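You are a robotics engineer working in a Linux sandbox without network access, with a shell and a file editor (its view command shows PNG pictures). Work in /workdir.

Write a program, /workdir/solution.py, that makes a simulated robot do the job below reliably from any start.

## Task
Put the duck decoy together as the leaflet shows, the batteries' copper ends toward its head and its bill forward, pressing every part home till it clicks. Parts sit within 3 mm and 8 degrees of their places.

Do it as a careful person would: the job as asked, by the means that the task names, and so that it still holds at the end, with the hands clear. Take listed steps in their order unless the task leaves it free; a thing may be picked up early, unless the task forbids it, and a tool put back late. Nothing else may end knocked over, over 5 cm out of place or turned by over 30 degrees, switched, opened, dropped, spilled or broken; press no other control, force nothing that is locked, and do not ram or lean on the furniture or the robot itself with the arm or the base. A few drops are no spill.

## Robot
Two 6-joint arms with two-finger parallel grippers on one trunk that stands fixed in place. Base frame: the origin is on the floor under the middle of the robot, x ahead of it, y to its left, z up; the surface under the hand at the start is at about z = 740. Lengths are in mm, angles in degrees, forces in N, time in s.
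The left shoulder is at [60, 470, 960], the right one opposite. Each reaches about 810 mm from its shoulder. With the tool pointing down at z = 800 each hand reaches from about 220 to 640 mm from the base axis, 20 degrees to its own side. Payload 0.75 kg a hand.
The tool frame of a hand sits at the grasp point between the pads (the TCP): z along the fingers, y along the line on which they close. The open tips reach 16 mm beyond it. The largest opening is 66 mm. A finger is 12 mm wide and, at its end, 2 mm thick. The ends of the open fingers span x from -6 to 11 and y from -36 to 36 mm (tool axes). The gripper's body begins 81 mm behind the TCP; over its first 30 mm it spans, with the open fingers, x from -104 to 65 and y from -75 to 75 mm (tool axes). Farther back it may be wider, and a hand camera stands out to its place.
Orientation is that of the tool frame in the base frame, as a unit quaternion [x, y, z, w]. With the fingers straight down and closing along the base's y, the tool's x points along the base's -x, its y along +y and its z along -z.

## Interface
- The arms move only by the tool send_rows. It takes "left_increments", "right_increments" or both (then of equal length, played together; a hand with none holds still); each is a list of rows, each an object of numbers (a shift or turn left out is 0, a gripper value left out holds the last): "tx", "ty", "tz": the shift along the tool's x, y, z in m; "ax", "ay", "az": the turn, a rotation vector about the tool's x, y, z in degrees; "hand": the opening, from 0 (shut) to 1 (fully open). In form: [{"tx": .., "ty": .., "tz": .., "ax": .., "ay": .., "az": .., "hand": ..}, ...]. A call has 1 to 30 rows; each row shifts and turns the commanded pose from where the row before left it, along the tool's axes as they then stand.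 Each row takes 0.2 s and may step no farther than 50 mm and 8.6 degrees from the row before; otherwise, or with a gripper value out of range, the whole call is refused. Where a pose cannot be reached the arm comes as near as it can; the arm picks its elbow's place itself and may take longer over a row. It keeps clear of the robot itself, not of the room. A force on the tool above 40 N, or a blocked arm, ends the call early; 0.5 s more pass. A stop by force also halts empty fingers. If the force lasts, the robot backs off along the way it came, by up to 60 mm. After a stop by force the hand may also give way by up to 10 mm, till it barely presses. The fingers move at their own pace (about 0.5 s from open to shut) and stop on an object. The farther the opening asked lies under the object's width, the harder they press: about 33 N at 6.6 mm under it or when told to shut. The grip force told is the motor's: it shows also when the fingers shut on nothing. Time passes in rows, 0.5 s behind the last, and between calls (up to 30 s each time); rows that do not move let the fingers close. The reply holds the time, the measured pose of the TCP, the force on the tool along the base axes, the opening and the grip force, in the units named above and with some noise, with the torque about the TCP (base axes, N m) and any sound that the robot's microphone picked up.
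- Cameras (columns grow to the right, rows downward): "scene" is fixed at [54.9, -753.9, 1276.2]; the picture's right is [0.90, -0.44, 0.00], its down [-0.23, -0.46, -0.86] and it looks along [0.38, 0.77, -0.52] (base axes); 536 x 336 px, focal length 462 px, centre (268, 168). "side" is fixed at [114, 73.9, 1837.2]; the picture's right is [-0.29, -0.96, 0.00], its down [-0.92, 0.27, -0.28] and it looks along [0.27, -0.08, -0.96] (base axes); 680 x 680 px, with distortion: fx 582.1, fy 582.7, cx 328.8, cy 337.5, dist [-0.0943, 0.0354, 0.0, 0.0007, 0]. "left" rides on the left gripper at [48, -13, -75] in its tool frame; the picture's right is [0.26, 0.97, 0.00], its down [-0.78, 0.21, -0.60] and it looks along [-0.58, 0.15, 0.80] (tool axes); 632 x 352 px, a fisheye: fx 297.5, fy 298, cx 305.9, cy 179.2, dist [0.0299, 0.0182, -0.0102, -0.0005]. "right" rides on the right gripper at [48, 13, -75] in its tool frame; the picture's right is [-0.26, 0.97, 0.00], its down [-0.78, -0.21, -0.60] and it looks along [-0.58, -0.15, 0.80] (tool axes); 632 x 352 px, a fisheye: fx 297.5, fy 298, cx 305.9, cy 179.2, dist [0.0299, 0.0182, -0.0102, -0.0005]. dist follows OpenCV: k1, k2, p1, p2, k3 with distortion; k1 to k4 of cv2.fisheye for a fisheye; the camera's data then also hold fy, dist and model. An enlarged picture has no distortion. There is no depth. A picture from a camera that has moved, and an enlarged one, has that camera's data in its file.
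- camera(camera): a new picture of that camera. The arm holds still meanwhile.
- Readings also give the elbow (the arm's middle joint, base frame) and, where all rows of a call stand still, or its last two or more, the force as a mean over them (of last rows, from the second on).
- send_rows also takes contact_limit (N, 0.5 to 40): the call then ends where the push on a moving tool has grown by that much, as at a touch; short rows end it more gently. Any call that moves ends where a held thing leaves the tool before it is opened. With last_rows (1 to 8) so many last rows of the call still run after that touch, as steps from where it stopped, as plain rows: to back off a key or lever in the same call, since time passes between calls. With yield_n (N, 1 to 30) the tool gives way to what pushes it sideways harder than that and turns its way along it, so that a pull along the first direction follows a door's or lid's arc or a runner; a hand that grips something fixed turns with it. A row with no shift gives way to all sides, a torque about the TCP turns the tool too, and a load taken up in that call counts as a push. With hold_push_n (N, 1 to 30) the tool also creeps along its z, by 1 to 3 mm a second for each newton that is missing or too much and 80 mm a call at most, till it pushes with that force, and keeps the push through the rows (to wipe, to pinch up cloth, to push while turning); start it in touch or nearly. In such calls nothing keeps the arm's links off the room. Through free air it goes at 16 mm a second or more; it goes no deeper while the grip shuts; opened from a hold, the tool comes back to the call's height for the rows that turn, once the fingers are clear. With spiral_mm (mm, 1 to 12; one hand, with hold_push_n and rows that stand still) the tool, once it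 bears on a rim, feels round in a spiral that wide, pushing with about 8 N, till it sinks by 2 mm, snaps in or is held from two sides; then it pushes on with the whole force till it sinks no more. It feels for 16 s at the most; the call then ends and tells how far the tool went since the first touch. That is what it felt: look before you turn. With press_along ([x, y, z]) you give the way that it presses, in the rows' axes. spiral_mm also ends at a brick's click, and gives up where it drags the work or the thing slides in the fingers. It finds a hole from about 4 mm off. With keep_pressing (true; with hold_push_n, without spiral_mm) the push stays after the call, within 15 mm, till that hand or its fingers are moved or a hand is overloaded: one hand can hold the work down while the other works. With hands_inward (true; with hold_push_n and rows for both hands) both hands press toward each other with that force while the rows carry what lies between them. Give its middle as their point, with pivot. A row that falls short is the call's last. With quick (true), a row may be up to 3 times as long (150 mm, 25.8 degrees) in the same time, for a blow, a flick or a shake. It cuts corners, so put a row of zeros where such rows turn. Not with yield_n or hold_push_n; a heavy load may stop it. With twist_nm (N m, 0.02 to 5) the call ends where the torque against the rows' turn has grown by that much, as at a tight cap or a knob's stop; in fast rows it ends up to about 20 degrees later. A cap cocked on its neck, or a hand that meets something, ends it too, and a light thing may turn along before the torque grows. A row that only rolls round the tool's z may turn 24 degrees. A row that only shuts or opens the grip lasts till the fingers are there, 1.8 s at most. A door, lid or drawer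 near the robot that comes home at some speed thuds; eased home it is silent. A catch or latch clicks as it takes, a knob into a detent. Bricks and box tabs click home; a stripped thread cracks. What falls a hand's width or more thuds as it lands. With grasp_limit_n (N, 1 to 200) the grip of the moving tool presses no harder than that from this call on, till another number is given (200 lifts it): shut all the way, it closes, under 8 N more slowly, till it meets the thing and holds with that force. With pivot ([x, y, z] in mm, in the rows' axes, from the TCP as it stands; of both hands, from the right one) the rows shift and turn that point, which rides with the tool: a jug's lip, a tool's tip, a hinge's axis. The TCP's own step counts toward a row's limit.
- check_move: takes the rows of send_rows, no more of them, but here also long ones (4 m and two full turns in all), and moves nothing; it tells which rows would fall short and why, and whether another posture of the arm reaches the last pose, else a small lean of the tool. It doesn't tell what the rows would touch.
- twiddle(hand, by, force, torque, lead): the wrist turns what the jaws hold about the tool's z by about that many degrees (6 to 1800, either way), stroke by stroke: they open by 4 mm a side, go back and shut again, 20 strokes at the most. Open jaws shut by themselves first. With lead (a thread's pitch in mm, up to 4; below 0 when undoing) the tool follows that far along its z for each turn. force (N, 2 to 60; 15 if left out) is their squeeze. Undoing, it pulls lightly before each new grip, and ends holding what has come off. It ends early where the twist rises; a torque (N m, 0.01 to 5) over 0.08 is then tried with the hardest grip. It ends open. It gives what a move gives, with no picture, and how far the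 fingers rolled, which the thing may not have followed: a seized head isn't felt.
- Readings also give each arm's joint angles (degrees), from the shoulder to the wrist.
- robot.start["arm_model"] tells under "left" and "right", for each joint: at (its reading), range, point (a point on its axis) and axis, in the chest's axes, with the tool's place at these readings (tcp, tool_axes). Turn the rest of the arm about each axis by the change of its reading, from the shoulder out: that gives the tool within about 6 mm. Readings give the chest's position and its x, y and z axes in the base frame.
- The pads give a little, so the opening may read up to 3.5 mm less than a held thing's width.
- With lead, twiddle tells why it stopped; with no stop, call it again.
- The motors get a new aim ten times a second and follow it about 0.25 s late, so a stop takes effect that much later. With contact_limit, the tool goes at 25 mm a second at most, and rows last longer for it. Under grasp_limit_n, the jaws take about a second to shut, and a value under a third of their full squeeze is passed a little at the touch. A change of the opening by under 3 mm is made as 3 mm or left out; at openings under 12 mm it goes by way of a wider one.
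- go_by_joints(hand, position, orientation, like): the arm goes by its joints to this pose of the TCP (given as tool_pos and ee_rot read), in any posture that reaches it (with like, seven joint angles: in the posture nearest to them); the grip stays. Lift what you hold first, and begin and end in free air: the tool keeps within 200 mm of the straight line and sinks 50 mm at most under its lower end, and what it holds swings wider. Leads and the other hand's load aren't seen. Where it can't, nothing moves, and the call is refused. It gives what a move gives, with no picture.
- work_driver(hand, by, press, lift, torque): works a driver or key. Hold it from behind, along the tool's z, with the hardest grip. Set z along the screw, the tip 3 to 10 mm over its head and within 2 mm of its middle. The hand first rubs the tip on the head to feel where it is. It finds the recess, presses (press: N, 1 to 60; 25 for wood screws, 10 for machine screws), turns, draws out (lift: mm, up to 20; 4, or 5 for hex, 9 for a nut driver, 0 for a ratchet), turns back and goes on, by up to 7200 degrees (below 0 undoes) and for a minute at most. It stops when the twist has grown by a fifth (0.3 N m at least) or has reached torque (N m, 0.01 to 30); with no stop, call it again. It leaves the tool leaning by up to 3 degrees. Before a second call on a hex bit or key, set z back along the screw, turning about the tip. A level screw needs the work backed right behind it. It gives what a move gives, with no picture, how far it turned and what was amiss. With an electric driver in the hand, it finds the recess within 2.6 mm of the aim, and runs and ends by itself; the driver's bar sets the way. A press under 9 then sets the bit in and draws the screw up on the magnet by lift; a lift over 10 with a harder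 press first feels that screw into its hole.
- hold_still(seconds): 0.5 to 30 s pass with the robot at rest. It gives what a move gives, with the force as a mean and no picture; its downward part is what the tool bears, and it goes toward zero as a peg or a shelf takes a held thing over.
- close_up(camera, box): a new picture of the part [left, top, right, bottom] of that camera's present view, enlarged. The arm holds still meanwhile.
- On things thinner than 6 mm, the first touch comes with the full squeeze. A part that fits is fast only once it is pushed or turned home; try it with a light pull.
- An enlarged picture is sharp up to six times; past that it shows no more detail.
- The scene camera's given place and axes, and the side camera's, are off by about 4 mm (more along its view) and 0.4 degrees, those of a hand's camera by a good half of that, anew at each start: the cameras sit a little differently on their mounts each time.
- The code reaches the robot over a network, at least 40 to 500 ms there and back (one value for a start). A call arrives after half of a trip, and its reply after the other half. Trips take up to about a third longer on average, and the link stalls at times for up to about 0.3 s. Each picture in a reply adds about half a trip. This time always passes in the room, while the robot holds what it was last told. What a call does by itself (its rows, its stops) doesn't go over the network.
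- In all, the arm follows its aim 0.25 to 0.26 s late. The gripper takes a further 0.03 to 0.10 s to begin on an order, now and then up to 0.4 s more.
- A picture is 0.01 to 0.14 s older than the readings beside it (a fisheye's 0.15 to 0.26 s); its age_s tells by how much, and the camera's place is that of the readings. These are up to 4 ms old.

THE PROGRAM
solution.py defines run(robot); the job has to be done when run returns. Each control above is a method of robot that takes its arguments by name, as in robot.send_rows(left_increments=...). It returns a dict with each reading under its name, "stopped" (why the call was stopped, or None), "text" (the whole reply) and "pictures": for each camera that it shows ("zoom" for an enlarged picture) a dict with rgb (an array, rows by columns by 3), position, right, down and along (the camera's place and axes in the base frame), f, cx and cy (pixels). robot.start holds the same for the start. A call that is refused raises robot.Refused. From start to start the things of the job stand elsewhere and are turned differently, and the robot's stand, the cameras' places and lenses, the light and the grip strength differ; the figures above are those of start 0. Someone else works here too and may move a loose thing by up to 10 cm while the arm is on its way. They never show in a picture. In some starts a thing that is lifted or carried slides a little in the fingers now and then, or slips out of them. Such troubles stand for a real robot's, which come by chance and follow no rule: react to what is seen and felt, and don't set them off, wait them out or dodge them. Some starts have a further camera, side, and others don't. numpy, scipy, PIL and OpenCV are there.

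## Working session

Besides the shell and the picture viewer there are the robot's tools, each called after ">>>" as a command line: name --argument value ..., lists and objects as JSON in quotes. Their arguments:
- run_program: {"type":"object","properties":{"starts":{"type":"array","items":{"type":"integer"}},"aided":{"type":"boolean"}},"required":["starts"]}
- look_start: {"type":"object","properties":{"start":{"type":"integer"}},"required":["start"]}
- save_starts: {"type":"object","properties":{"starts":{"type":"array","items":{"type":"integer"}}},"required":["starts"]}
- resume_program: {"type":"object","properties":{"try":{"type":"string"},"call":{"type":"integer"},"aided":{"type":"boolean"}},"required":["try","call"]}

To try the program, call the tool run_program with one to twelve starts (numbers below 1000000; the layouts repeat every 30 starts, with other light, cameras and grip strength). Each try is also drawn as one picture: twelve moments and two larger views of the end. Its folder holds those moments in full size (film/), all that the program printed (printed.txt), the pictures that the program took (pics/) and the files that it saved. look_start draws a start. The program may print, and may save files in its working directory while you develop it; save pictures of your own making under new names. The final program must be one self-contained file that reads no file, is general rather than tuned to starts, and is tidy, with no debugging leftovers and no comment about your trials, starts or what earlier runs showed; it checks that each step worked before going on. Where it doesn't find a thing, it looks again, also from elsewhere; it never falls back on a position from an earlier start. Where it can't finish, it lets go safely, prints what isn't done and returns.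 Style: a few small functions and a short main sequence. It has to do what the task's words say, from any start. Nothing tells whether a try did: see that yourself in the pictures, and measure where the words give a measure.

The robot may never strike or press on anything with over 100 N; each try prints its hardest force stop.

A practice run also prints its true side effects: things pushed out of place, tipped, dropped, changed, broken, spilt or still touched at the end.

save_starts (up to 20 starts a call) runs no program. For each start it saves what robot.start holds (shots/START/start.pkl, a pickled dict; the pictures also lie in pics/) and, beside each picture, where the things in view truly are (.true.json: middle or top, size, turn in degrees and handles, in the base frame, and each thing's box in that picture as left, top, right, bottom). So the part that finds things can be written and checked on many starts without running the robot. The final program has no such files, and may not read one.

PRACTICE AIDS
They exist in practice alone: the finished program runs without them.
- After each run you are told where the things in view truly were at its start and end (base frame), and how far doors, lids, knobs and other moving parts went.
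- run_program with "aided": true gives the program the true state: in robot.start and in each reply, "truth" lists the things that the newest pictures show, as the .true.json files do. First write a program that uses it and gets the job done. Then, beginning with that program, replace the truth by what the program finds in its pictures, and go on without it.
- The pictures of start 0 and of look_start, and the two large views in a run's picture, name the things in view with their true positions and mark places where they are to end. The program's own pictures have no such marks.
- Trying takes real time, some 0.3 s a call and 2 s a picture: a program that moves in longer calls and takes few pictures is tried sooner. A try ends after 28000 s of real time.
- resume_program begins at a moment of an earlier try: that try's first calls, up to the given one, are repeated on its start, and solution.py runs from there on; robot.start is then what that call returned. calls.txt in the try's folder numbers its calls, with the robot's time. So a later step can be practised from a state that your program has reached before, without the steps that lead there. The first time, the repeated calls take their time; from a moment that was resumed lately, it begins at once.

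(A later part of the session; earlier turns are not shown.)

```bash
cd /workdir && cat src/build.sh build.sh 2>/dev/null; wc -l src/*; cat src/a_geometry.py src/b_vision.py
```

```text
#!/bin/bash
cd /workdir/src
cat [a-h]_*.py > ../w/core.py
cat ../w/core.py dev.py $@ > ../solution.py
python3 -c "import sys;sys.path.insert(0,'/workdir');import solution"
  153 src/a_geometry.py
  106 src/b_vision.py
    5 src/build.sh
   90 src/c_models.py
  141 src/d_arm.py
   45 src/dev.py
  143 src/e_bench.py
   25 src/x1.py
   22 src/x2.py
   43 src/xlib.py
  773 total
"""Assembles the duck decoy: batteries, receiver, hatch, head and wings, in the leaflet's order.

Lengths are in mm and angles in degrees. A pose is a 4 x 4 matrix, in the base frame unless it says otherwise.
"""
from functools import lru_cache
from itertools import product

import cv2
import numpy as np
from scipy.ndimage import gaussian_filter1d
from scipy.optimize import least_squares
from scipy.spatial import ConvexHull
from scipy.spatial.transform import Rotation


class Trouble(Exception):
    """A step did not work."""


# ---------------------------------------------------------------- poses

def pose(R=np.eye(3), p=(0, 0, 0)):
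    T = np.eye(4)
    T[:3, :3], T[:3, 3] = R, p
    return T


def shift(x=0., y=0., z=0.):
    return pose(p=(x, y, z))


def turn(x=0., y=0., z=0.):
    return pose(cv2.Rodrigues(np.radians([x, y, z], dtype=float))[0])


def inv(T):
    return pose(T[:3, :3].T, -T[:3, :3].T @ T[:3, 3])


def carry(T, points):
    return np.asarray(points, float) @ T[:3, :3].T + T[:3, 3]


def unit(v):
    return v / np.maximum(np.linalg.norm(v, axis=-1, keepdims=True), 1e-9)


def nudge(T, d):
    """T shifted by d[:3] and turned about its own origin by d[3:], both along the outer axes."""
    return pose(turn(*d[3:])[:3, :3] @ T[:3, :3], T[:3, 3] + d[:3])


def gap(A, B):
    """The nudge that takes B to A."""
    return np.r_[A[:3, 3] - B[:3, 3], np.degrees(Rotation.from_matrix(A[:3, :3] @ B[:3, :3].T).as_rotvec())]


def apart(A, B):
    """Distance and angle between two poses."""
    return np.linalg.norm(gap(A, B).reshape(2, 3), axis=1)


# ---------------------------------------------------------------- shapes

def box(x, y, z):
    return np.array(list(product(x, y, z)), float)


def rect(x, y, z):
    return box(x, y, [z])[[0, 2, 3, 1]]


def ring(axis, centre, a, b=None, n=28):
    """A circle or ellipse round the axis 0, 1 or 2."""
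    t = np.linspace(0, 2 * np.pi, n, endpoint=False)
    return np.roll(np.c_[a * np.cos(t), (b or a) * np.sin(t), 0 * t], axis + 1, axis=1) + centre


def rod(axis, centre, ends, radius):
    return np.vstack([ring(axis, centre + np.eye(3)[axis] * end, radius) for end in ends])


class Solid:
    """A convex body. With a tint, its outline is looked for in pictures."""

    def __init__(self, points, tint=None):
        hull = ConvexHull(points)
        self.points, self.faces, self.tint = hull.points[hull.vertices], hull.points[hull.simplices], tint
        self.planes = np.unique(hull.equations.round(4), axis=0)
        self.low, self.high = hull.min_bound, hull.max_bound

    def hides(self, eye, points, slack):
        a = self.planes[:, :3] @ eye + self.planes[:, 3] + slack
        b = (points - eye) @ self.planes[:, :3].T
        t = -a / np.where(np.abs(b) < 1e-9, 1e-9, b)
        return np.where(b < 0, t, 0).max(1) < np.minimum(np.where(b >= 0, t, 1).min(1), 1)

    def distance(self, points, limit):
        near = points[np.all((points > self.low - limit) & (points < self.high + limit), axis=1)]
        return (near @ self.planes[:, :3].T + self.planes[:, 3]).max(1).min(initial=limit)


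class Shape:
    """Convex solids and, for the cameras, closed lines (points, tint) on them."""

    def __init__(self, solids, lines=()):
        self.solids, self.lines = solids, list(lines)
        self.points = np.vstack([s.points for s in solids])
        self.middle = (self.points.min(0) + self.points.max(0)) / 2
        self.radius = np.linalg.norm(self.points - self.middle, axis=1).max()

    @lru_cache(None)
    def skin(self, spacing=9.):
        """Points all over the surface."""
        found = []
        for face in np.vstack([s.faces for s in self.solids]):
            n = int(np.linalg.norm(face - np.roll(face, 1, 0), axis=1).max() / spacing * 1.5) + 1
            found.append(np.array([(i, j, n - i - j) for i in range(n + 1) for j in range(n + 1 - i)]) @ face / n)
        found = np.vstack(found)
        found = found[np.argsort(-np.linalg.norm(found - self.middle, axis=1))]
        return found[np.unique(np.floor(found / spacing), axis=0, return_index=True)[1]]

    def distance(self, T, points, limit):
        """How near the points come to the shape at pose T, up to limit; below 0 is inside."""
        points = carry(inv(T), points)
        points = points[np.linalg.norm(points - self.middle, axis=1) < self.radius + limit]
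        return min(s.distance(points, limit) for s in self.solids) if len(points) else limit

    def hides(self, T, eye, points, slack=.3):
        eye, points = carry(inv(T), eye), carry(inv(T), points)
        return np.any([s.hides(eye, points, slack) for s in self.solids], axis=0)

    def edges(self, view, T, spacing=5.):
        """Visible edge points (shape's frame), with their outward normals in the picture and their tints."""
        lines, found = list(self.lines), []
        for s in self.solids:
            if s.tint:
                outline = cv2.convexHull(np.float32(view.pixels(carry(T, s.points))), returnPoints=False)
                lines.append((s.points[outline[:, 0]], s.tint))
        for P, tint in lines:
            P = np.vstack([P, P[:1]])
            u = view.pixels(carry(T, P))
            step = np.diff(u, axis=0)
            sense = np.sign(np.sum(u[:-1, 0] * step[:, 1] - u[:-1, 1] * step[:, 0]))
            run = np.r_[0, np.cumsum(np.minimum(np.linalg.norm(step, axis=1), 900))]
            at = np.arange(spacing / 2, run[-1], spacing)
            k = np.searchsorted(run, at) - 1
            X = P[k] + (P[k + 1] - P[k]) * ((at - run[k]) / (run[k + 1] - run[k]))[:, None]
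            found.append(np.c_[X, unit(step[k])[:, ::-1] * [sense, -sense], np.tile(tint, (len(k), 1))])
        found = np.vstack(found)
        found = found[view.shows(carry(T, found[:, :3]))]
        found = found[~self.hides(T, view.eye, carry(T, found[:, :3]))]
        return found[:, :3], found[:, 3:5], found[:, 5:]


# ---------------------------------------------------------------- seeing

class View:
    """An enlarged picture of a hand's camera, with the things that may cover others in it."""

    def __init__(self, picture, arm, covers=()):
        u, _, v = np.linalg.svd(np.c_[picture["right"], picture["down"], picture["along"]])
        self.arm, self.read, self.covers = arm, arm.read, list(covers)
        self.mount = inv(arm.forward(arm.read)) @ pose(u @ v, picture["position"])
        self.f, self.centre = picture["f"], np.array([picture["cx"], picture["cy"]]) - .5
        self.image, self.hand = np.sqrt(np.float32(picture["rgb"]) + 10), hand_shape(round(arm.width))
        self.place()

    def poses(self, error):
        """True poses of the tool and the camera, given the arm's errors."""
        tool = self.arm.forward(self.read + error[:6])
        return tool, tool @ nudge(self.mount, error[6:])

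    def place(self):
        self.tool, self.camera = self.poses(self.arm.error)
        self.eye, self.inward = self.camera[:3, 3], inv(self.camera)

    def pixels(self, points):
        X = carry(self.inward, points)
        return X[..., :2] / np.maximum(X[..., 2:], 5) * self.f + self.centre

    def rays(self, pixels):
        xy = (np.asarray(pixels) - self.centre) / self.f
        return unit(np.concatenate([xy, np.ones_like(xy[..., :1])], axis=-1)) @ self.camera[:3, :3].T

    def shows(self, points):
        u = self.pixels(points)
        seen = np.all((u > 3) & (u < np.array(self.image.shape[1::-1]) - 4), axis=1)
        for shape, T in self.covers + [(self.hand, self.tool)]:
            seen[seen] = ~shape.hides(T, self.eye, points[seen], -1.)
        return seen & (carry(self.inward, points)[:, 2] > 15)

    def crossings(self, u, normal, tint, reach):
        """Places and strengths of the colour steps met within reach pixels along each normal."""
        t = np.arange(-reach - 4, reach + 5)[:, None]
        strips = [np.float32(u[:, None] + s * normal[:, None, ::-1] * [1, -1] + t * normal[:, None])
                  for s in (-1.5, 0, 1.5)]
        colour = np.mean([cv2.remap(self.image, m, None, cv2.INTER_LINEAR, None, cv2.BORDER_REPLICATE)
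                          for m in strips], axis=0)
        fall = -gaussian_filter1d(colour, 1., axis=1, order=1)[:, 3:-3]
        fall = np.where(tint.any(1)[:, None], (fall * tint[:, None]).sum(2), np.linalg.norm(fall, axis=2))
        a, b, c = fall[:, :-2], fall[:, 1:-1], fall[:, 2:]
        peak = (b > a) & (b >= c) & (b > .06)
        at = np.arange(-reach, reach + 1) + np.where(peak, .5 * (a - c) / np.minimum(a - 2 * b + c, -1e-6), 0)
        return at, np.where(peak, b / (np.abs(b) + .25), 0)


def fit(shape, views, guess, spread, reaches=(16, 8, 4, 3)):
    """Draws the shape's edges onto those in the views; gives its pose and the share of edges matched.

    spread says how far the guess may be off, in mm along and degrees about the base axes.
    """
    T, prior = guess, np.diag(1 / np.array(spread, float) ** 2)
    for reach in reaches:
        rows = []
        for view in views:
            X, normal, tint = shape.edges(view, T)
            if len(X):
                u = view.pixels(carry(T, X))
                slope = [((view.pixels(carry(nudge(T, d), X)) - u) * normal).sum(1) * 100 for d in np.eye(6) / 100]
                rows.append((np.transpose(slope), *view.crossings(u, normal, tint, reach + 2)))
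        if not rows:
            return guess, 0.
        J, at, strength = (np.vstack(column) for column in zip(*rows))
        step, each = np.zeros(6), np.arange(len(J))
        for blur in np.geomspace(reach * .7, max(.9, reach * .2), 6):
            likely = strength * np.exp(-.5 * ((at - (J @ step)[:, None]) / blur) ** 2)
            weight, aim = likely.max(1) / max(blur, 1.5) ** 2, at[each, likely.argmax(1)]
            step = np.linalg.solve(J.T @ (J * weight[:, None]) + prior, J.T @ (weight * aim) - prior @ gap(T, guess))
        T = nudge(T, step)
    return T, np.mean(likely.max(1) > .15)


def search(shape, view, guesses, radius, coarse=4, keep=3):
    """Slides each guess over the picture by up to radius pixels; gives the poses that match best."""
    blur, n, found = max(1., coarse * .35), int(radius / coarse) + 1, []
    smooth = cv2.GaussianBlur(view.image, (0, 0), blur)
    gx, gy = (cv2.Sobel(smooth, -1, *d, scale=blur / 8) for d in ((1, 0), (0, 1)))
    energy = np.sum(gx * gx + gy * gy, axis=2) + .03

    @lru_cache(None)
    def response(sector, tint):
        fall = -cv2.addWeighted(gx, np.cos(sector * np.pi / 8), gy, np.sin(sector * np.pi / 8), 0)
        along = np.maximum(fall @ np.float32(tint), 0) if any(tint) else np.linalg.norm(fall, axis=2)
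        match = cv2.dilate((along ** 2 / energy) ** 2, np.ones((coarse + 1, coarse + 1)))[::coarse, ::coarse]
        return np.pad(match - match.mean(), n + 1)

    for T in guesses:
        X, normal, tint = shape.edges(view, T, 2. * coarse)
        if len(X) >= 8:
            cells = np.rint(view.pixels(carry(T, X)) / coarse).astype(int) + 1
            sectors = np.rint(np.arctan2(normal[:, 1], normal[:, 0]) * 8 / np.pi).astype(int) % 16
            score = sum(response(s, tuple(t))[y:y + 2 * n + 1, x:x + 2 * n + 1]
                        for (x, y), s, t in zip(cells, sectors, tint)) / len(X)
            slide = (np.array(np.unravel_index(score.argmax(), score.shape)[::-1]) - n) * coarse
            u = view.pixels(T[:3, 3])
            swing = turn(*np.degrees(np.cross(view.rays(u), view.rays(u + slide))))
            found.append((score.max(), shift(*view.eye) @ swing @ shift(*-view.eye) @ T))
    return [T for _, T in sorted(found, key=lambda f: -f[0])[:keep]]
```

```bash
cd /workdir && cat src/c_models.py src/d_arm.py
```

```text
# ---------------------------------------------------------------- what the things look like

# A tint is the change of colour from outside an edge to inside it.
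LIGHT, DARK, RED, ANY = (.58, .58, .58), (-.58, -.58, -.58), (.8, -.5, -.3), (0, 0, 0)
COPPER, YELLOW, GREEN, BLUE = (.8, -.2, -.6), (.45, .35, -.8), (-.75, .65, .1), (-.6, -.6, .5)
TABLE = -126  # the table's top in the duck's frame


@lru_cache(None)
def hand_shape(width):
    """Fingers at this opening, rail, cameras and wrist, in the tool frame."""
    w = width / 2
    finger = np.vstack([rect((-2.8, 7.4), (w, w + 1), 16), rect((-16.7, 15.8), (w + 3, w + 19.4), -25),
                        rect((-26, 28), (w + 3, w + 27), -50), rect((-26, 28), (w + 3, w + 27), -70)])
    return Shape([Solid(finger), Solid(finger * [1, -1, 1])] + [Solid(box(*sides)) for sides in (
        ((-20, 20), (-75, 75), (-92, -70)), ((52, 65), (-26, 26), (-95, -78)),
        ((-110, -45), (-25, 25), (-130, -84)), ((-38, 25), (-28, 28), (-230, -92)))])


def duck_shape():
    """The body, from the middle of the bay's rim, x toward the breast."""
    ribs = [(-156, 4, -6, -14), (-120, 32, -5, -45), (-74, 51, -4, -80), (-30, 59, -4, -92), (30, 61, -4, -96),
            (74, 56, -4, -93), (110, 43, -8, -84), (135, 24, -20, -68), (146, 4, -38, -48)]
    hull = np.vstack([ring(0, (x, 0, (top + low) / 2), wide, (top - low) / 2, 12) for x, wide, top, low in ribs])
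    x, y = hull[:, 0], hull[:, 1]
    flank = np.vstack([hull[(abs(x) <= 74) & (y > 31)], box((-74, 74), (31, 34), (-80, 0))])
    solids = [Solid(flank), Solid(flank * [1, -1, 1]), Solid(hull[x <= -74]), Solid(hull[x >= 74]),
              Solid(box((71, 74), (-34, 34), (-35, 0))), Solid(box((-74, -71), (-34, 34), (-35, 0))),
              Solid(box((-74, 74), (-34, 34), (-90, -36))), Solid(rod(2, (107, 0, 0), (-20, 1.4), 18.2)),
              Solid(box((-62, 92), (-52, 52), (TABLE, TABLE + 6)))]
    for side in (1, -1):
        solids += [Solid(rod(1, (37.2, 0, -41.8), (side * 56, side * 71.8), 9.9), DARK),
                   Solid(rod(1, (37.2, 0, -41.8), (side * 71, side * 88.8), 3.9), ANY)]
    lines = [(rect((-71, 71), (-31, 31), 0), DARK), (ring(2, (107, 0, 1.8), 11.3), DARK),
             (ring(2, (107, 0, 1.8), 18.5), ANY), (rect((66.3, 70.3), (-9, 9), -7), LIGHT),
             (rect((-41.9, -37.9), (-9, 9), -7), LIGHT), (rect((-66.7, -46.9), (-15.9, 15.9), -23.6), LIGHT),
             (rect((-19, -4.6), (19.8, 22.6), -33.3), LIGHT), (rect((-27.6, 3.9), (-5.7, 5.7), -30), LIGHT),
             (rect((24.3, 55.9), (-5.7, 5.7), -30), LIGHT), (rect((47.8, 62.2), (19.8, 22.6), -33.3), RED),
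             (rect((53.6, 56.4), (14, 28.4), -33.3), RED)]
    lines += [(rect((-58, -55.6), (y - .8, y + .8), -33.1), LIGHT) for y in (-7.5, -2.5, 2.5, 7.5)]
    return Shape(solids, lines)


def head_shape():
    """From the middle of the collar's underside, x toward the bill."""
    ball = np.vstack([ring(0, (np.sin(a), 0, 0), np.cos(a), n=24) for a in np.radians(range(-84, 85, 12))])
    bill = [ring(0, (26, 0, 39.4), 12.3, 11.1), ring(0, (70.8, 0, 28.1), 4.4, 3.9), ring(0, (73.8, 0, 27.6), 2.1)]
    return Shape([Solid(ball * [31.2, 20.3, 22.7] + [6.2, 0, 40.2], GREEN), Solid(np.vstack(bill), YELLOW),
                  Solid(np.r_[ring(2, (0, 0, 5), 17.5), ring(2, (0, 0, 32), 14.5)], GREEN),
                  Solid(rod(2, (0, 0, 0), (0, 5), 18.3), LIGHT),
                  Solid(np.r_[rod(2, (0, 0, 0), (-14, 0), 10.9), ring(2, (0, 0, -16), 8.9)], DARK)],
                 [(ring(1, (18, y, 47), 3), DARK) for y in (-18.4, 18.4)])


def hatch_shape():
    """From the middle of the plate's underside."""
    chevron = np.array([(-.8, 28, 3.7), (8.1, 0, 3.7), (-.8, -28, 3.7), (.8, -28, 3.7), (9.7, 0, 3.7), (.8, 28, 3.7)])
    return Shape([Solid(box((-75, 75), (-35, 35), (0, 2.9))), Solid(box((-70, 70), (-30, 30), (-7, 0))),
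                  Solid(box((-23.5, 23.5), (-6, 6), (3, 18)))],
                 [(rect((-75, 75), (-35, 35), 3), ANY), (rect((-23.4, 23.4), (-5.7, 5.7), 18.2), ANY)]
                 + [((chevron + [x, 0, 0]) * [end, 1, 1], DARK) for x in (28, 42, 56) for end in (1, -1)])


def wing_shape():
    """From the hub's mouth, y toward the tip, z out of the brown side."""
    outline = [(8.4, 34), (29.4, 47), (40.4, 73), (41.4, 119), (35.4, 166), (21.4, 199), (7.4, 215), (-.6, 219),
               (-8.6, 217), (-14.6, 211), (-29.6, 184), (-39.6, 145), (-42.6, 95), (-36.6, 58), (-8.6, 34)]
    return Shape([Solid(np.r_[rod(1, (0, 0, 0), (0, 42.4), 7.8), ring(1, (0, 52, 0), 3)], DARK),
                  Solid([(x, y, z) for x, y in outline for z in (-1.7, 1.5)], ANY)],
                 [(rect((-37.3, -8.8), (58.7, 115.7), 1.7), BLUE)])


DUCK, HEAD, HATCH, WING = duck_shape(), head_shape(), hatch_shape(), wing_shape()
BATTERY = Shape([Solid(np.r_[rod(0, (0, 0, 0), (-24.4, 7), 12.9), ring(0, (-25, 0, 0), 12.3)], DARK),
                 Solid(np.r_[rod(0, (0, 0, 0), (7, 22.9), 12.9), ring(0, (23.5, 0, 0), 12.3)], COPPER)],
                [(ring(0, (-25.1, 0, 0), 10), LIGHT), (ring(0, (24.8, 0, 0), 3.5), ANY)])
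RECEIVER = Shape([Solid(box((-6.8, 6.8), (-12.8, 12.8), (-12, 12)), YELLOW)], [(rect((-4, 4), (-9, 9), 12.5), DARK)])
BLOCK = Shape([Solid(box((-24, 24), (-24, 24), (-21.5, -.2)))],
              [(rect((-23.8, 23.8), (-23.8, 23.8), 0), ANY), (ring(2, (0, 0, 0), 11.9), DARK)])
# To keep clear of, in the duck's frame: the leaflet, wherever it may stand, and the neighbours' things.
FIXTURES = Shape([Solid(np.vstack([rect((145, 450), (-290, 290), TABLE), rect((335, 450), (-290, 290), 145)])),
                  Solid(box((115, 164), (-153, -104), (TABLE, TABLE + 22))),
                  Solid(box((420, 450), (-2000, 2000), (TABLE, 600)))]
                 + [Solid(box(x, (side * y, side * 2000), (TABLE, top))) for side in (1, -1)
                    for x, y, top in (((-400, 450), 495, TABLE + 50), ((145, 450), 600, 145))])
# The robot's own stand, in the base frame.
STAND = Shape([Solid(box((-400, 185), (-640, 640), (700, 838)))]
              + [Solid(rod(2, (60, y, 0), (838, 1000), 85)) for y in (-470, 470)])


# ---------------------------------------------------------------- the arms

LOWEST, HIGHEST = np.array([-120, -90, 14, -168, 14, -168]), np.array([130, 66, 160, 168, 120, 168])
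UPPER_ARM, FOREARM, HAND = np.array([59.55, 0, 300]), 300., 199.75
WIDEST = 66.


def about_y(angle):
    c, s = np.cos(np.radians(angle)), np.sin(np.radians(angle))
    return np.array([[c, 0, s], [0, 1, 0], [-s, 0, c]])


def about_z(angle):
    c, s = np.cos(np.radians(angle)), np.sin(np.radians(angle))
    return np.array([[c, -s, 0], [s, c, 0], [0, 0, 1]])


class Arm:
    """One arm. Its joint angles q are the true ones: the readings plus the errors found by calibration."""

    def __init__(self, robot, name):
        self.robot, self.name, self.side = robot, name, 1 if name == "right" else -1
        self.shoulder = np.array([60, -470 * self.side, 960.])
        self.error = np.zeros(12)  # of the six joints, then the nudge of the camera on its mount
        self.way = np.zeros(6)  # the way in which each joint last moved
        self.held = None
        self.note(robot.start)
        self.aim, self.lens = self.read, robot.start["pictures"][name]
        self.mount = View(self.lens, self).mount

    q = property(lambda self: self.read + self.error[:6])
    tool = property(lambda self: self.forward(self.q))

    def links(self, q):
        """The elbow's place, the wrist's place and the tool's pose."""
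        R = about_z(self.side * q[0]) @ about_y(q[1])
        elbow, R = self.shoulder + R @ UPPER_ARM, R @ about_y(q[2])
        wrist = elbow + FOREARM * R[:, 2]
        R = R @ about_z(self.side * q[3]) @ about_y(q[4]) @ about_z(self.side * q[5])
        return elbow, wrist, pose(R, wrist + HAND * R[:, 2])

    def forward(self, q):
        return self.links(q)[2]

    def joints(self, T):
        w, upper = T[:3, 3] - HAND * T[:3, 2] - self.shoulder, np.linalg.norm(UPPER_ARM)
        bend = np.arccos(np.clip((w @ w - upper ** 2 - FOREARM ** 2) / (2 * upper * FOREARM), -1, 1))
        lean = np.arctan2(np.hypot(w[0], w[1]), w[2]) - np.arctan2(np.sin(bend), upper / FOREARM + np.cos(bend))
        kink = np.arctan2(UPPER_ARM[0], UPPER_ARM[2])
        q = np.degrees([np.arctan2(w[1], w[0]), lean - kink, bend + kink])
        M = (about_z(q[0]) @ about_y(q[1] + q[2])).T @ T[:3, :3]
        wrist = [np.arctan2(M[1, 2], M[0, 2]), np.arccos(np.clip(M[2, 2], -1, 1)), np.arctan2(M[2, 1], -M[2, 0])]
        return np.r_[q, np.degrees(wrist)] * [self.side, 1, 1, self.side, 1, self.side]

    def solve(self, T, margin=0.):
        """The joint angles for a tool pose, or None if it is out of reach."""
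        q = self.joints(T)
        return q if np.all((q > LOWEST + margin) & (q < HIGHEST - margin)) else None

    def note(self, reply):
        def reading(what):
            return reply[f"{self.name}_{what}"]
        self.read = self.joints(pose(Rotation.from_quat(reading("ee_rot")).as_matrix(), reading("tool_pos")))
        self.width, self.force = reading("grip_width"), np.array(reading("force"))

    def send(self, rows, **options):
        """Plays rows; gives the last reply."""
        for k in range(0, len(rows), 30):
            reply = self.robot.send_rows(**{self.name + "_increments": rows[k:k + 30]}, **options)
            self.note(reply)
            if reply["stopped"]:
                self.aim = self.read
                break
        return reply

    def rows(self, aims, step):
        """The rows that take the commanded joint angles through these."""
        rows = []
        for aim in aims:
            n, excess = 1, 2
            while excess > 1:
                poses = [self.forward(q) for q in np.linspace(self.aim, aim, n + 1)]
                moves = np.array([gap(inv(A) @ B, np.eye(4)) for A, B in zip(poses, poses[1:])])
                excess = np.max(np.linalg.norm(moves.reshape(-1, 2, 3), axis=2) / [step, min(8, step / 4)])
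                n = max(n + 1, int(n * excess))
            moves[:, :3] /= 1000
            rows += [dict(zip(("tx", "ty", "tz", "ax", "ay", "az"), move.tolist())) for move in moves]
            self.aim = aim
        return rows

    def slack(self, q):
        """By how much each joint sags under its command, and by how much friction holds it back."""
        elbow, wrist, _ = self.links(q)
        load = (np.hypot(*(elbow - self.shoulder)[:2]) * .6 + np.hypot(*(wrist - self.shoulder)[:2])) / 72
        return np.array([0, .2 + .15 * load, .4, 0, 0, 0]), np.array([.12, .2 + .1 * load, .35, .15, .2, .15])

    def move(self, path, step=35., **options):
        """Moves through these joint angles, with commands that lead by the joints' sag and friction."""
        aims, last = [], self.q
        for q in path:
            self.way = np.where(np.abs(q - last) > .15, np.sign(q - last), self.way)
            sag, friction = self.slack(q)
            aims.append(q - self.error[:6] - sag + self.way * friction)
            last = np.where(np.abs(q - last) > .15, q, last)
        return self.send(self.rows(aims, step), **options)

    def line(self, T, start=None):
        """Joint angles along the straight way to T, or None if it leaves the arm's reach."""
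        start = self.tool if start is None else start
        n = int(np.max(apart(T, start) / [10, 4])) + 1
        path = [self.solve(nudge(start, gap(T, start) * k / n), -4) for k in range(n + 1)]
        if all(q is not None for q in path) and np.abs(np.diff(path, axis=0)).max() < 25:
            return path[1:]

    def settle(self, T, tolerance=.6):
        """Works off what friction has left of the way to T."""
        goal = self.joints(T)
        for _ in range(7):
            if np.all(apart(self.tool, T) < [tolerance, tolerance]):
                break
            miss = goal - self.q
            miss *= np.abs(miss) > np.array([.05, .05, .06, .12, .12, .4]) * tolerance / .6
            back = np.sign(miss) * (np.sign(miss) != self.way) * self.slack(goal)[1]
            self.way = np.where(miss, np.sign(miss), self.way)
            self.send(self.rows([self.aim + miss + 1.2 * back], 30) + [{}])

    def grip(self, width):
        self.send([{"hand": min(width / WIDEST, 1.)}, {}])

    def look(self, point, radius, covers=()):
        """A view of the ball round a point."""
        X = carry(inv(self.tool @ self.mount), point)
        off = np.arctan2(np.hypot(*X[:2]), X[2])
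        centre = unit(X[:2]) * off * (1 + .04 * off ** 2) * self.lens["f"] + [self.lens["cx"], self.lens["cy"]]
        size, half = self.lens["rgb"].shape[1::-1], np.arctan(radius / np.linalg.norm(X)) * self.lens["f"]
        centre = np.clip(centre, 0, size)
        corners = np.clip([centre - half, centre + half], 0, size).astype(int)
        picture = self.robot.close_up(camera=self.name, box=corners.ravel().tolist())["pictures"]["zoom"]
        return View(picture, self, covers)
```

```bash
cd /workdir && cat src/e_bench.py src/dev.py src/xlib.py src/x2.py
```

```text
# ---------------------------------------------------------------- the bench: where things are, and the free ways

class Bench:
    def __init__(self, robot):
        self.robot, self.arms = robot, [Arm(robot, "right"), Arm(robot, "left")]
        self.duck, self.parts, self.sightings = None, [], []
        self.random = np.random.default_rng(0)

    @property
    def table(self):
        return self.duck[2, 3] + TABLE

    def things(self, *but):
        """Shapes and poses of the duck and of the parts that lie somewhere."""
        held = [arm.held[0] for arm in self.arms if arm.held]
        return [(DUCK, self.duck)] + [(part.shape, part.pose) for part in self.parts
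                                      if part.pose is not None and part not in held and part not in but]

    def room(self, points, *but, limit=30.):
        """How near the points come to anything, up to limit."""
        if self.duck is None:
            return min(limit, points[:, 2].min() - 1000)
        for shape, T in self.things(*but) + [(FIXTURES, self.duck), (STAND, np.eye(4))]:
            limit = shape.distance(T, points, limit)
        return min(limit, points[:, 2].min() - self.table)

    def clearance(self, arm, q, width=None, *but, limit=30.):
        """How near the arm's hand and forearm come to anything."""
        elbow, wrist, tool = arm.links(q)
        hand = carry(tool, hand_shape(round(arm.width if width is None else width)).skin())
        forearm = self.room(np.linspace(elbow, wrist, 10), *but, limit=limit + 40) - 40
        return self.room(hand, *but, limit=forearm)

    def all_clearance(self, arm, q, limit=30.):
        """The same with what the hand holds."""
        free = self.clearance(arm, q, limit=limit)
        if arm.held:
            part, grip = arm.held
            free = self.room(carry(arm.forward(q) @ grip, part.shape.skin()), limit=free)
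        return free

    def travel(self, arm, goal):
        """Takes the arm to these joint angles through free air."""
        ends = [(arm.forward(q)[:3, 3], self.all_clearance(arm, q) - 2) for q in (arm.q, goal)]

        def free(q):
            need = min([25] + [room + .2 * np.linalg.norm(arm.forward(q)[:3, 3] - at) for at, room in ends])
            return self.all_clearance(arm, q) >= need

        for attempt in range(200):
            rise = np.outer(self.random.uniform(0, min(attempt * 4, 45), 2), [0, -1, 0, 0, 0, 0])
            vias = np.array([arm.q, goal]) + rise + self.random.normal(0, attempt / 10, (2, 6))
            stops = [arm.q, *np.clip(vias, LOWEST, HIGHEST), goal]
            path = [q for a, b in zip(stops, stops[1:])
                    for q in np.linspace(a, b, int(np.max(np.abs(b - a) / [2, 2, 2, 4, 4, 6])) + 2)[1:]]
            if all(free(path[k]) for k in self.random.permutation(len(path))):
                if arm.move(stops[1:], 45)["stopped"]:
                    raise Trouble(f"the {arm.name} arm was stopped on its way")
                return
        raise Trouble(f"there is no free way for the {arm.name} arm")

    def use(self, arm):
        """Gets the other arm out of this one's way."""
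        for other in self.arms:
            if other is not arm and other.q[0] > -25:
                self.travel(other, np.array([-35, -20, 105, 0, 95, 0.]))
        return arm

    def viewpoints(self, arm, target, distances, slant=50, room=45, count=60):
        """Joint angles from which the arm's camera sees the target past its fingers."""
        found, ray = [], arm.mount[:3, :3] @ unit(np.array([0, -.33, 1]))
        for _ in range(count * 60):
            lean = turn(z=self.random.uniform(-180, 180)) @ turn(y=180 - slant * self.random.uniform() ** .5)
            camera = shift(*target) @ lean @ turn(z=self.random.uniform(-180, 180))
            camera = camera @ shift(z=-self.random.uniform(*distances))
            tool = camera @ turn(*np.degrees(np.cross(ray, [0, 0, 1]))) @ shift(*-arm.mount[:3, 3])
            q = arm.solve(tool, 6)
            if q is not None and self.clearance(arm, q, WIDEST, limit=room) >= room:
                if not any(shape.hides(T, camera[:3, 3], [target + [0, 0, 20]])[0] for shape, T in
                           ([] if self.duck is None else [(DUCK, self.duck), (FIXTURES, self.duck)])):
                    found.append(q)
            if len(found) == count:
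                break
        return found

    def view_from(self, arm, q, target, radius):
        self.travel(self.use(arm), q)
        arm.send([{}])
        return arm.look(target, radius)

    def find_duck(self):
        """Looks over the bench until the body's bay shows."""
        for y, arm in product((-100, 200, -350, 400), self.arms):
            spots = y * arm.side < 150 and self.viewpoints(arm, np.array([450, y, 866]), (350, 430), 35, count=15)
            if spots:
                view = self.view_from(arm, min(spots, key=lambda q: np.abs(q - arm.q).sum()), (450, y, 866), 260)
                guesses = [shift(x, y + dy, 866) @ turn(z=yaw)
                           for x, dy, yaw in product((380, 500), (-120, 0, 120), range(-15, 16, 5))]
                T, match = max((fit(DUCK, [view], T, [20, 20, 20, 5, 5, 5]) for T in search(DUCK, view, guesses, 130)),
                               key=lambda found: found[1], default=(None, 0))
                if match > .55:
                    self.duck = shift(T[0, 3], T[1, 3], 866)
                    return self.calibrate(view, T)
        raise Trouble("the duck's body is not in sight")

    def sight_duck(self, view, radius=.14):
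        """Finds the duck in a view and learns from it; gives its pose as seen there."""
        axis = unit(self.duck[:3, 3] - view.eye)
        guesses = [nudge(self.duck, np.r_[0, 0, 0, axis * a]) for a in (-6, -3, 0, 3, 6)]
        T, match = max((fit(DUCK, [view], T, [10, 10, 10, 4, 4, 4]) for T in search(DUCK, view, guesses, view.f * radius)),
                       key=lambda found: found[1], default=(None, 0))
        if match > .55:
            self.calibrate(view, T)
        return match

    def calibrate(self, view, seen):
        """Fits the duck's pose and both arms' errors to all sightings of the duck."""
        self.sightings.append((view, view.inward @ seen))
        usual = np.tile([.6, .6, .6, 2, 2, 3, 2, 2, 2, .25, .25, .25], 2)

        def misfit(x):
            duck, errors = shift(*x[:3]) @ turn(z=x[3]), dict(zip(self.arms, x[4:].reshape(2, 12)))
            each = [gap(v.poses(errors[v.arm])[1] @ T, duck) / [.4, .4, .4, .25, .25, .25] for v, T in self.sightings]
            return np.r_[np.ravel(each), (x[2] - 866) / 2, x[4:] / usual]

        x = np.r_[self.duck[:3, 3], gap(self.duck, np.eye(4))[5], self.arms[0].error, self.arms[1].error]
        x = least_squares(misfit, x, loss="soft_l1", f_scale=2, max_nfev=12).x
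        self.duck, self.arms[0].error, self.arms[1].error = shift(*x[:3]) @ turn(z=x[3]), x[4:16], x[16:]
        self.misfit = misfit(x)

    def learn_arm(self, arm):
        """Views the duck from postures as unlike as may be, which shows the arm's errors."""
        target = carry(self.duck, (15, 0, 0))
        spots = self.viewpoints(arm, target, (190, 330), count=120) or self.viewpoints(arm, target, (300, 450), 65)
        chosen = [arm.q]
        for _ in range(7 if spots else 0):
            chosen.append(max(spots, key=lambda q: np.linalg.norm((chosen - q) * [3, 2, 2, 1, 2, .5], axis=1).min()))
        for q in sorted(chosen[1:], key=lambda q: q[3]):
            self.sight_duck(self.view_from(arm, q, target, 110))
        if sum(view.arm is arm for view, _ in self.sightings) < 4:
            raise Trouble(f"the {arm.name} hand's camera does not make out the duck")


# ---------------------------------------------------------------- development only
import pickle, time
np.set_printoptions(precision=1, suppress=True, linewidth=220)
class Spy:
    def __init__(s, robot):
        s.robot, s.start, s.Refused, s.log, s.n, s.t0, s.last = robot, robot.start, robot.Refused, [], 0, time.time(), robot.start
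        s.truth = robot.start.get('truth')
    def __getattr__(s, name):
        def call(**k):
            r = getattr(s.robot, name)(**k); s.n += 1
            d = {a: b for a, b in r.items() if a not in ('pictures',)}
            d['call'], d['args'], d['n'] = name, k, s.n
            s.log.append(d)
            if 'time_s' in r: s.last = r
            if r.get('truth'): s.truth = r['truth']
            return r
        return call
    def save(s):
        pickle.dump(s.log, open('log.pkl', 'wb')); print('calls', s.n, 'real %.0f s' % (time.time() - s.t0), 'robot', s.last['time_s'])
VIEWS = []
_look = Arm.look
def look(self, point, radius, covers=()):
    v = _look(self, point, radius, covers); v.n = self.robot.n; v.width = self.width; v.tag = TAG[0]; VIEWS.append(v); return v
Arm.look = look
TAG = ['']
def dump_views(bench, name='views.pkl'):
    pickle.dump(dict(duck=bench.duck, error={a.name: a.error for a in bench.arms},
        views=[dict(n=v.n, arm=v.arm.name, read=v.read, mount=v.mount, f=v.f, centre=v.centre, width=v.width, tag=v.tag) for v in VIEWS]), open(name, 'wb'))
def save_state(b, name):
    pickle.dump(dict(duck=b.duck, arms=[dict(error=a.error, aim=a.aim, way=a.way, held=a.held and (b.parts.index(a.held[0]), a.held[1])) for a in b.arms], n=b.robot.n,
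        sightings=[(v.arm.name, v.read, v.mount, T) for v, T in b.sightings], parts=[{k: v for k, v in p.__dict__.items() if k in ('pose', 'done', 'seat')} for p in b.parts]), open(name + '.pkl', 'wb'))
    print('STATE', name, 'call', b.robot.n)
def load_state(b, name):
    D = pickle.load(open(name, 'rb')); b.duck = D['duck']; b.robot.n = D['n']
    for p, d in zip(b.parts, D['parts']): p.__dict__.update(d)
    for a, d in zip(b.arms, D['arms']):
        a.__dict__.update(d); a.held = a.held and (b.parts[a.held[0]], a.held[1])
    for h, read, mount, T in D['sightings']:
        v = View.__new__(View); v.arm, v.read, v.mount = b.arms[h == 'left'], read, mount; b.sightings.append((v, T))
def said(r):
    t = r['text']; return ' | '.join(l for l in t.split('\n') if not l.startswith(('left_', 'right_', 'chest', 'time_s', 'truth')))[:400]
def tell(robot, name):
    return [(t['centre'], t['yaw'], t['tilt']) for t in robot.truth or [] if name in t['name']]
class Part:
    def __init__(s, name, shape, pose=None): s.name, s.shape, s.pose = name, shape, pose
def start(robot):
    b = Bench(robot)
    b.parts = [Part(*a) for a in (('battery', BATTERY), ('battery', BATTERY), ('receiver', RECEIVER), ('hatch', HATCH), ('head', HEAD), ('wing', WING), ('wing', WING))]
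    return b
def setup(b):
    for arm in b.arms:
        T = arm.tool
        arm.note(b.robot.go_by_joints(hand=arm.name, position=T[:3, 3].tolist(), orientation=Rotation.from_matrix(T[:3, :3]).as_quat().tolist()))
    b.find_duck()
    for arm in b.arms: b.learn_arm(arm)
    print('duck', gap(b.duck, np.eye(4)), np.abs(b.misfit).max())
DOWN = turn(y=180)
def relook(b, arm, part, radius=30, views=()):
    v = arm.look(carry(part.pose, part.shape.middle), part.shape.radius + radius, b.things(part))
    T, m = max((fit(part.shape, [v, *views], T, [4, 4, 2, 2, 2, 5]) for T in [part.pose] + search(part.shape, v, [part.pose], v.f * radius / 150)), key=lambda f: f[1])
    print('  relook', part.name, gap(T, part.pose), '%.2f' % m); part.pose = T; return v
def straight(arm, T, step=12, **k):
    return arm.move(arm.line(T), step, **k)
def pick(b, arm, part, G, width):
    b.use(arm); arm.grip(width)
    b.travel(arm, arm.solve(part.pose @ G @ shift(z=-70))); arm.send([{}])
    v = relook(b, arm, part)
    straight(arm, part.pose @ G @ shift(z=-25)); arm.settle(part.pose @ G @ shift(z=-25), 1.2)
    relook(b, arm, part, 12, [v])
    straight(arm, part.pose @ G, 8); arm.settle(part.pose @ G, 1.)
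    print('  at grasp', gap(arm.tool, part.pose @ G))
    arm.grip(0); print('  width', arm.width)
    arm.held = (part, inv(arm.tool) @ part.pose)
    straight(arm, shift(z=50) @ arm.tool); arm.send([{}])
    inhand(arm)
def inhand(arm):
    part, grip = arm.held; T0 = arm.tool @ grip
    v = arm.look(arm.tool[:3, 3], min(part.shape.radius + 15, 70))
    T, m = fit(part.shape, [v], T0, [3, 3, 3, 4, 4, 4], (30, 16, 8, 4, 3))
    print('  in hand', gap(inv(v.tool) @ T, grip), '%.2f' % m); arm.held = (part, inv(v.tool) @ T)
def duck_look(b, arm, at, radius=90):
    v = arm.look(carry(b.duck, at), radius, [(arm.held[0].shape, arm.tool @ arm.held[1])] * bool(arm.held) + b.things()[1:] if arm.held else b.things()[1:])
    T, m = fit(DUCK, [v], b.duck, [1.5, 1.5, 1.5, .5, .5, .5], (10, 5, 3))
    print('  duck', gap(T, b.duck), '%.2f' % m); return T
def report(tag, arm, r, seat):
    print(tag, 't', r['time_s'], 'off', gap(arm.tool @ (arm.held[1] if arm.held else np.eye(4)), seat), 'F', arm.force, 'w', arm.width, 'e', (arm.read - arm.aim).round(2), r['stopped'], said(r))
def run(robot):
    robot = Spy(robot); b = start(robot)
    try:
        setup(b)
        for p, T in zip(b.parts, [shift(491, -312, 753) @ turn(z=-63), shift(526, -184, 753) @ turn(z=171), shift(406, 260, 747) @ turn(z=93) @ turn(y=-90), shift(474, 384, 747) @ turn(z=102),
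                                  shift(401, -201, 757.5) @ turn(65.9, 68.7, 72.3), shift(316, 130, 759), shift(316, -140, 759) @ turn(z=180)]): p.pose = T
        save_state(b, 's0')
        arm = b.arms[0]; part = b.parts[0]
        G = shift(z=8) @ DOWN
        pick(b, arm, part, G, 42)
        seat = b.duck @ shift(40, 0, -17)
        b.travel(arm, arm.solve(shift(z=55) @ seat @ inv(arm.held[1]))); arm.send([{}])
        inhand(arm); D = duck_look(b, arm, (20, 0, -10)); seat = D @ shift(40, 0, -17)
        T = shift(z=27) @ seat @ inv(arm.held[1]); straight(arm, T); arm.settle(T); print('  hover', gap(arm.tool, T))
        D = duck_look(b, arm, (20, 0, -10)); seat = D @ shift(40, 0, -17)
        save_state(b, 's1')
        for z in (20, 15, 10, 6, 3, 0, -3, -6, -10, -15, -20, -26, -32):
            r = straight(arm, shift(z=z) @ seat @ inv(arm.held[1]), 3); report(z, arm, r, seat)
            if r['stopped']: break
        inhand(arm); print(tell(robot, 'battery'))
    finally:
        robot.save(); dump_views(b)
```

```bash
cd /workdir && ls runs runs/013_start0 runs/013_start0/* | head -80; cat runs/013_start0/printed.txt; tail -15 runs/013_start0/calls.txt | cut -c1-200; cat w/dv.py
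```

```text
runs/013_start0/calls.txt
runs/013_start0/film.png
runs/013_start0/log.pkl
runs/013_start0/printed.txt
runs/013_start0/s0.pkl
runs/013_start0/solution.py
runs/013_start0/views.pkl

runs:
003_start4
004_start4
005_start4
006_start2
006_start4
006_start7
007_start7
008_start4
009_start4
010_start12
010_start2
010_start4
010_start7
011_start0
012_start0
013_start0

runs/013_start0:
calls.txt
film
film.png
log.pkl
pics
printed.txt
s0.pkl
solution.py
views.pkl

runs/013_start0/film:
00_0s.png
01_17s.png
02_32s.png
03_38s.png
04_52s.png
05_69s.png
06_81s.png
07_102s.png
08_120s.png
09_133s.png
10_149s.png
11_164s.png

runs/013_start0/pics:
000_left.json
000_left.png
000_right.json
000_right.png
000_scene.json
000_scene.png
000_side.json
000_side.png
007_zoom.json
007_zoom.png
012_zoom.json
012_zoom.png
016_zoom.json
016_zoom.png
020_zoom.json
020_zoom.png
024_zoom.json
024_zoom.png
028_zoom.json
028_zoom.png
033_zoom.json
033_zoom.png
038_zoom.json
038_zoom.png
045_zoom.json
045_zoom.png
049_zoom.json
049_zoom.png
duck [428.6  -7.2 865.2   0.    0.   -0.1] 1.812583954055688
STATE s0 call 56
  relook battery [ 3.5 -2.7 -1.4 -1.1  2.6  0.2] 0.98
  relook battery [-0.3 -0.   0.4  0.8 -1.7  0.2] 0.91
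  at grasp [-0.  -0.5  0.4 -0.1  0.1 -0.1]
  width 24.9
  in hand [ 0.1 -0.3 -0.   1.4  0.   0.1] 0.99
calls 82 real 108 s robot 163.1
Traceback (most recent call last):
  File "solution.py", line 733, in run
    b.travel(arm, arm.solve(shift(z=55) @ seat @ inv(arm.held[1]))); arm.send([{}])
    ~~~~~~~~^^^^^^^^^^^^^^^^^^^^^^^^^^^^^^^^^^^^^^^^^^^^^^^^^^^^^^^
  File "solution.py", line 536, in travel
    ends = [(arm.forward(q)[:3, 3], self.all_clearance(arm, q) - 2) for q in (arm.q, goal)]
             ~~~~~~~~~~~^^^
  File "solution.py", line 394, in forward
    return self.links(q)[2]
           ~~~~~~~~~~^^^
  File "solution.py", line 387, in links
    R = about_z(self.side * q[0]) @ about_y(q[1])
                            ~^^^
TypeError: 'NoneType' object is not subscriptable
68 147.4 s send_rows
69 148.5 s send_rows
70 148.8 s close_up
71 151.0 s send_rows
72 152.1 s send_rows
73 153.2 s send_rows
74 154.3 s send_rows
75 155.4 s send_rows
76 156.5 s send_rows
77 157.7 s send_rows
78 158.8 s send_rows
79 160.1 s send_rows
80 162.2 s send_rows
81 163.1 s send_rows
82 163.3 s close_up
from core import *
import pickle,glob,json
np.set_printoptions(precision=2,suppress=True,linewidth=220)
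START=pickle.load(open('/workdir/shots/0/start.pkl','rb'))
class R: start=START
def views(run,name='views.pkl'):
    run='/workdir/runs/'+run;D=pickle.load(open(run+'/'+name,'rb'));arms={h:Arm(R,h) for h in('left','right')};F=sorted(glob.glob(run+'/pics/*zoom.png'));out=[]
    for h in arms: arms[h].error=D['error'][h]
    for d,f in zip(D['views'],F[-len(D['views']):]):
        v=View.__new__(View);v.__dict__.update(d);v.arm=arms[d['arm']];v.covers=[];v.file=f
        v.rgb=cv2.imread(f)[:,:,::-1].copy();v.image=np.sqrt(np.float32(v.rgb)+10);v.hand=hand_shape(round(d['width']));v.place();out.append(v)
    return out,D['duck']
def draw(v,items,scale=1.,gamma=.7,crop=None,dots=True):
    im=cv2.resize((255*(v.rgb[:,:,::-1]/255)**gamma).astype(np.uint8),None,fx=scale,fy=scale,interpolation=cv2.INTER_CUBIC)
    for shape,T in items:
        X,n,tint=shape.edges(v,T)
        if not len(X): continue
        u=v.pixels(carry(T,X));at,s=v.crossings(u,n,tint,4);ok=(s*np.exp(-.5*(at/.9)**2)).max(1)>.15
        for p,o in zip(u,ok): cv2.circle(im,tuple(((p+.5)*scale*16-8).astype(int).tolist()),16,(0,255,0) if o else (255,0,255),-1,cv2.LINE_AA,4)
    if crop is not None: x0,y0,x1,y1=(np.array(crop)*scale).astype(int);im=im[y0:y1,x0:x1]
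    return im
```

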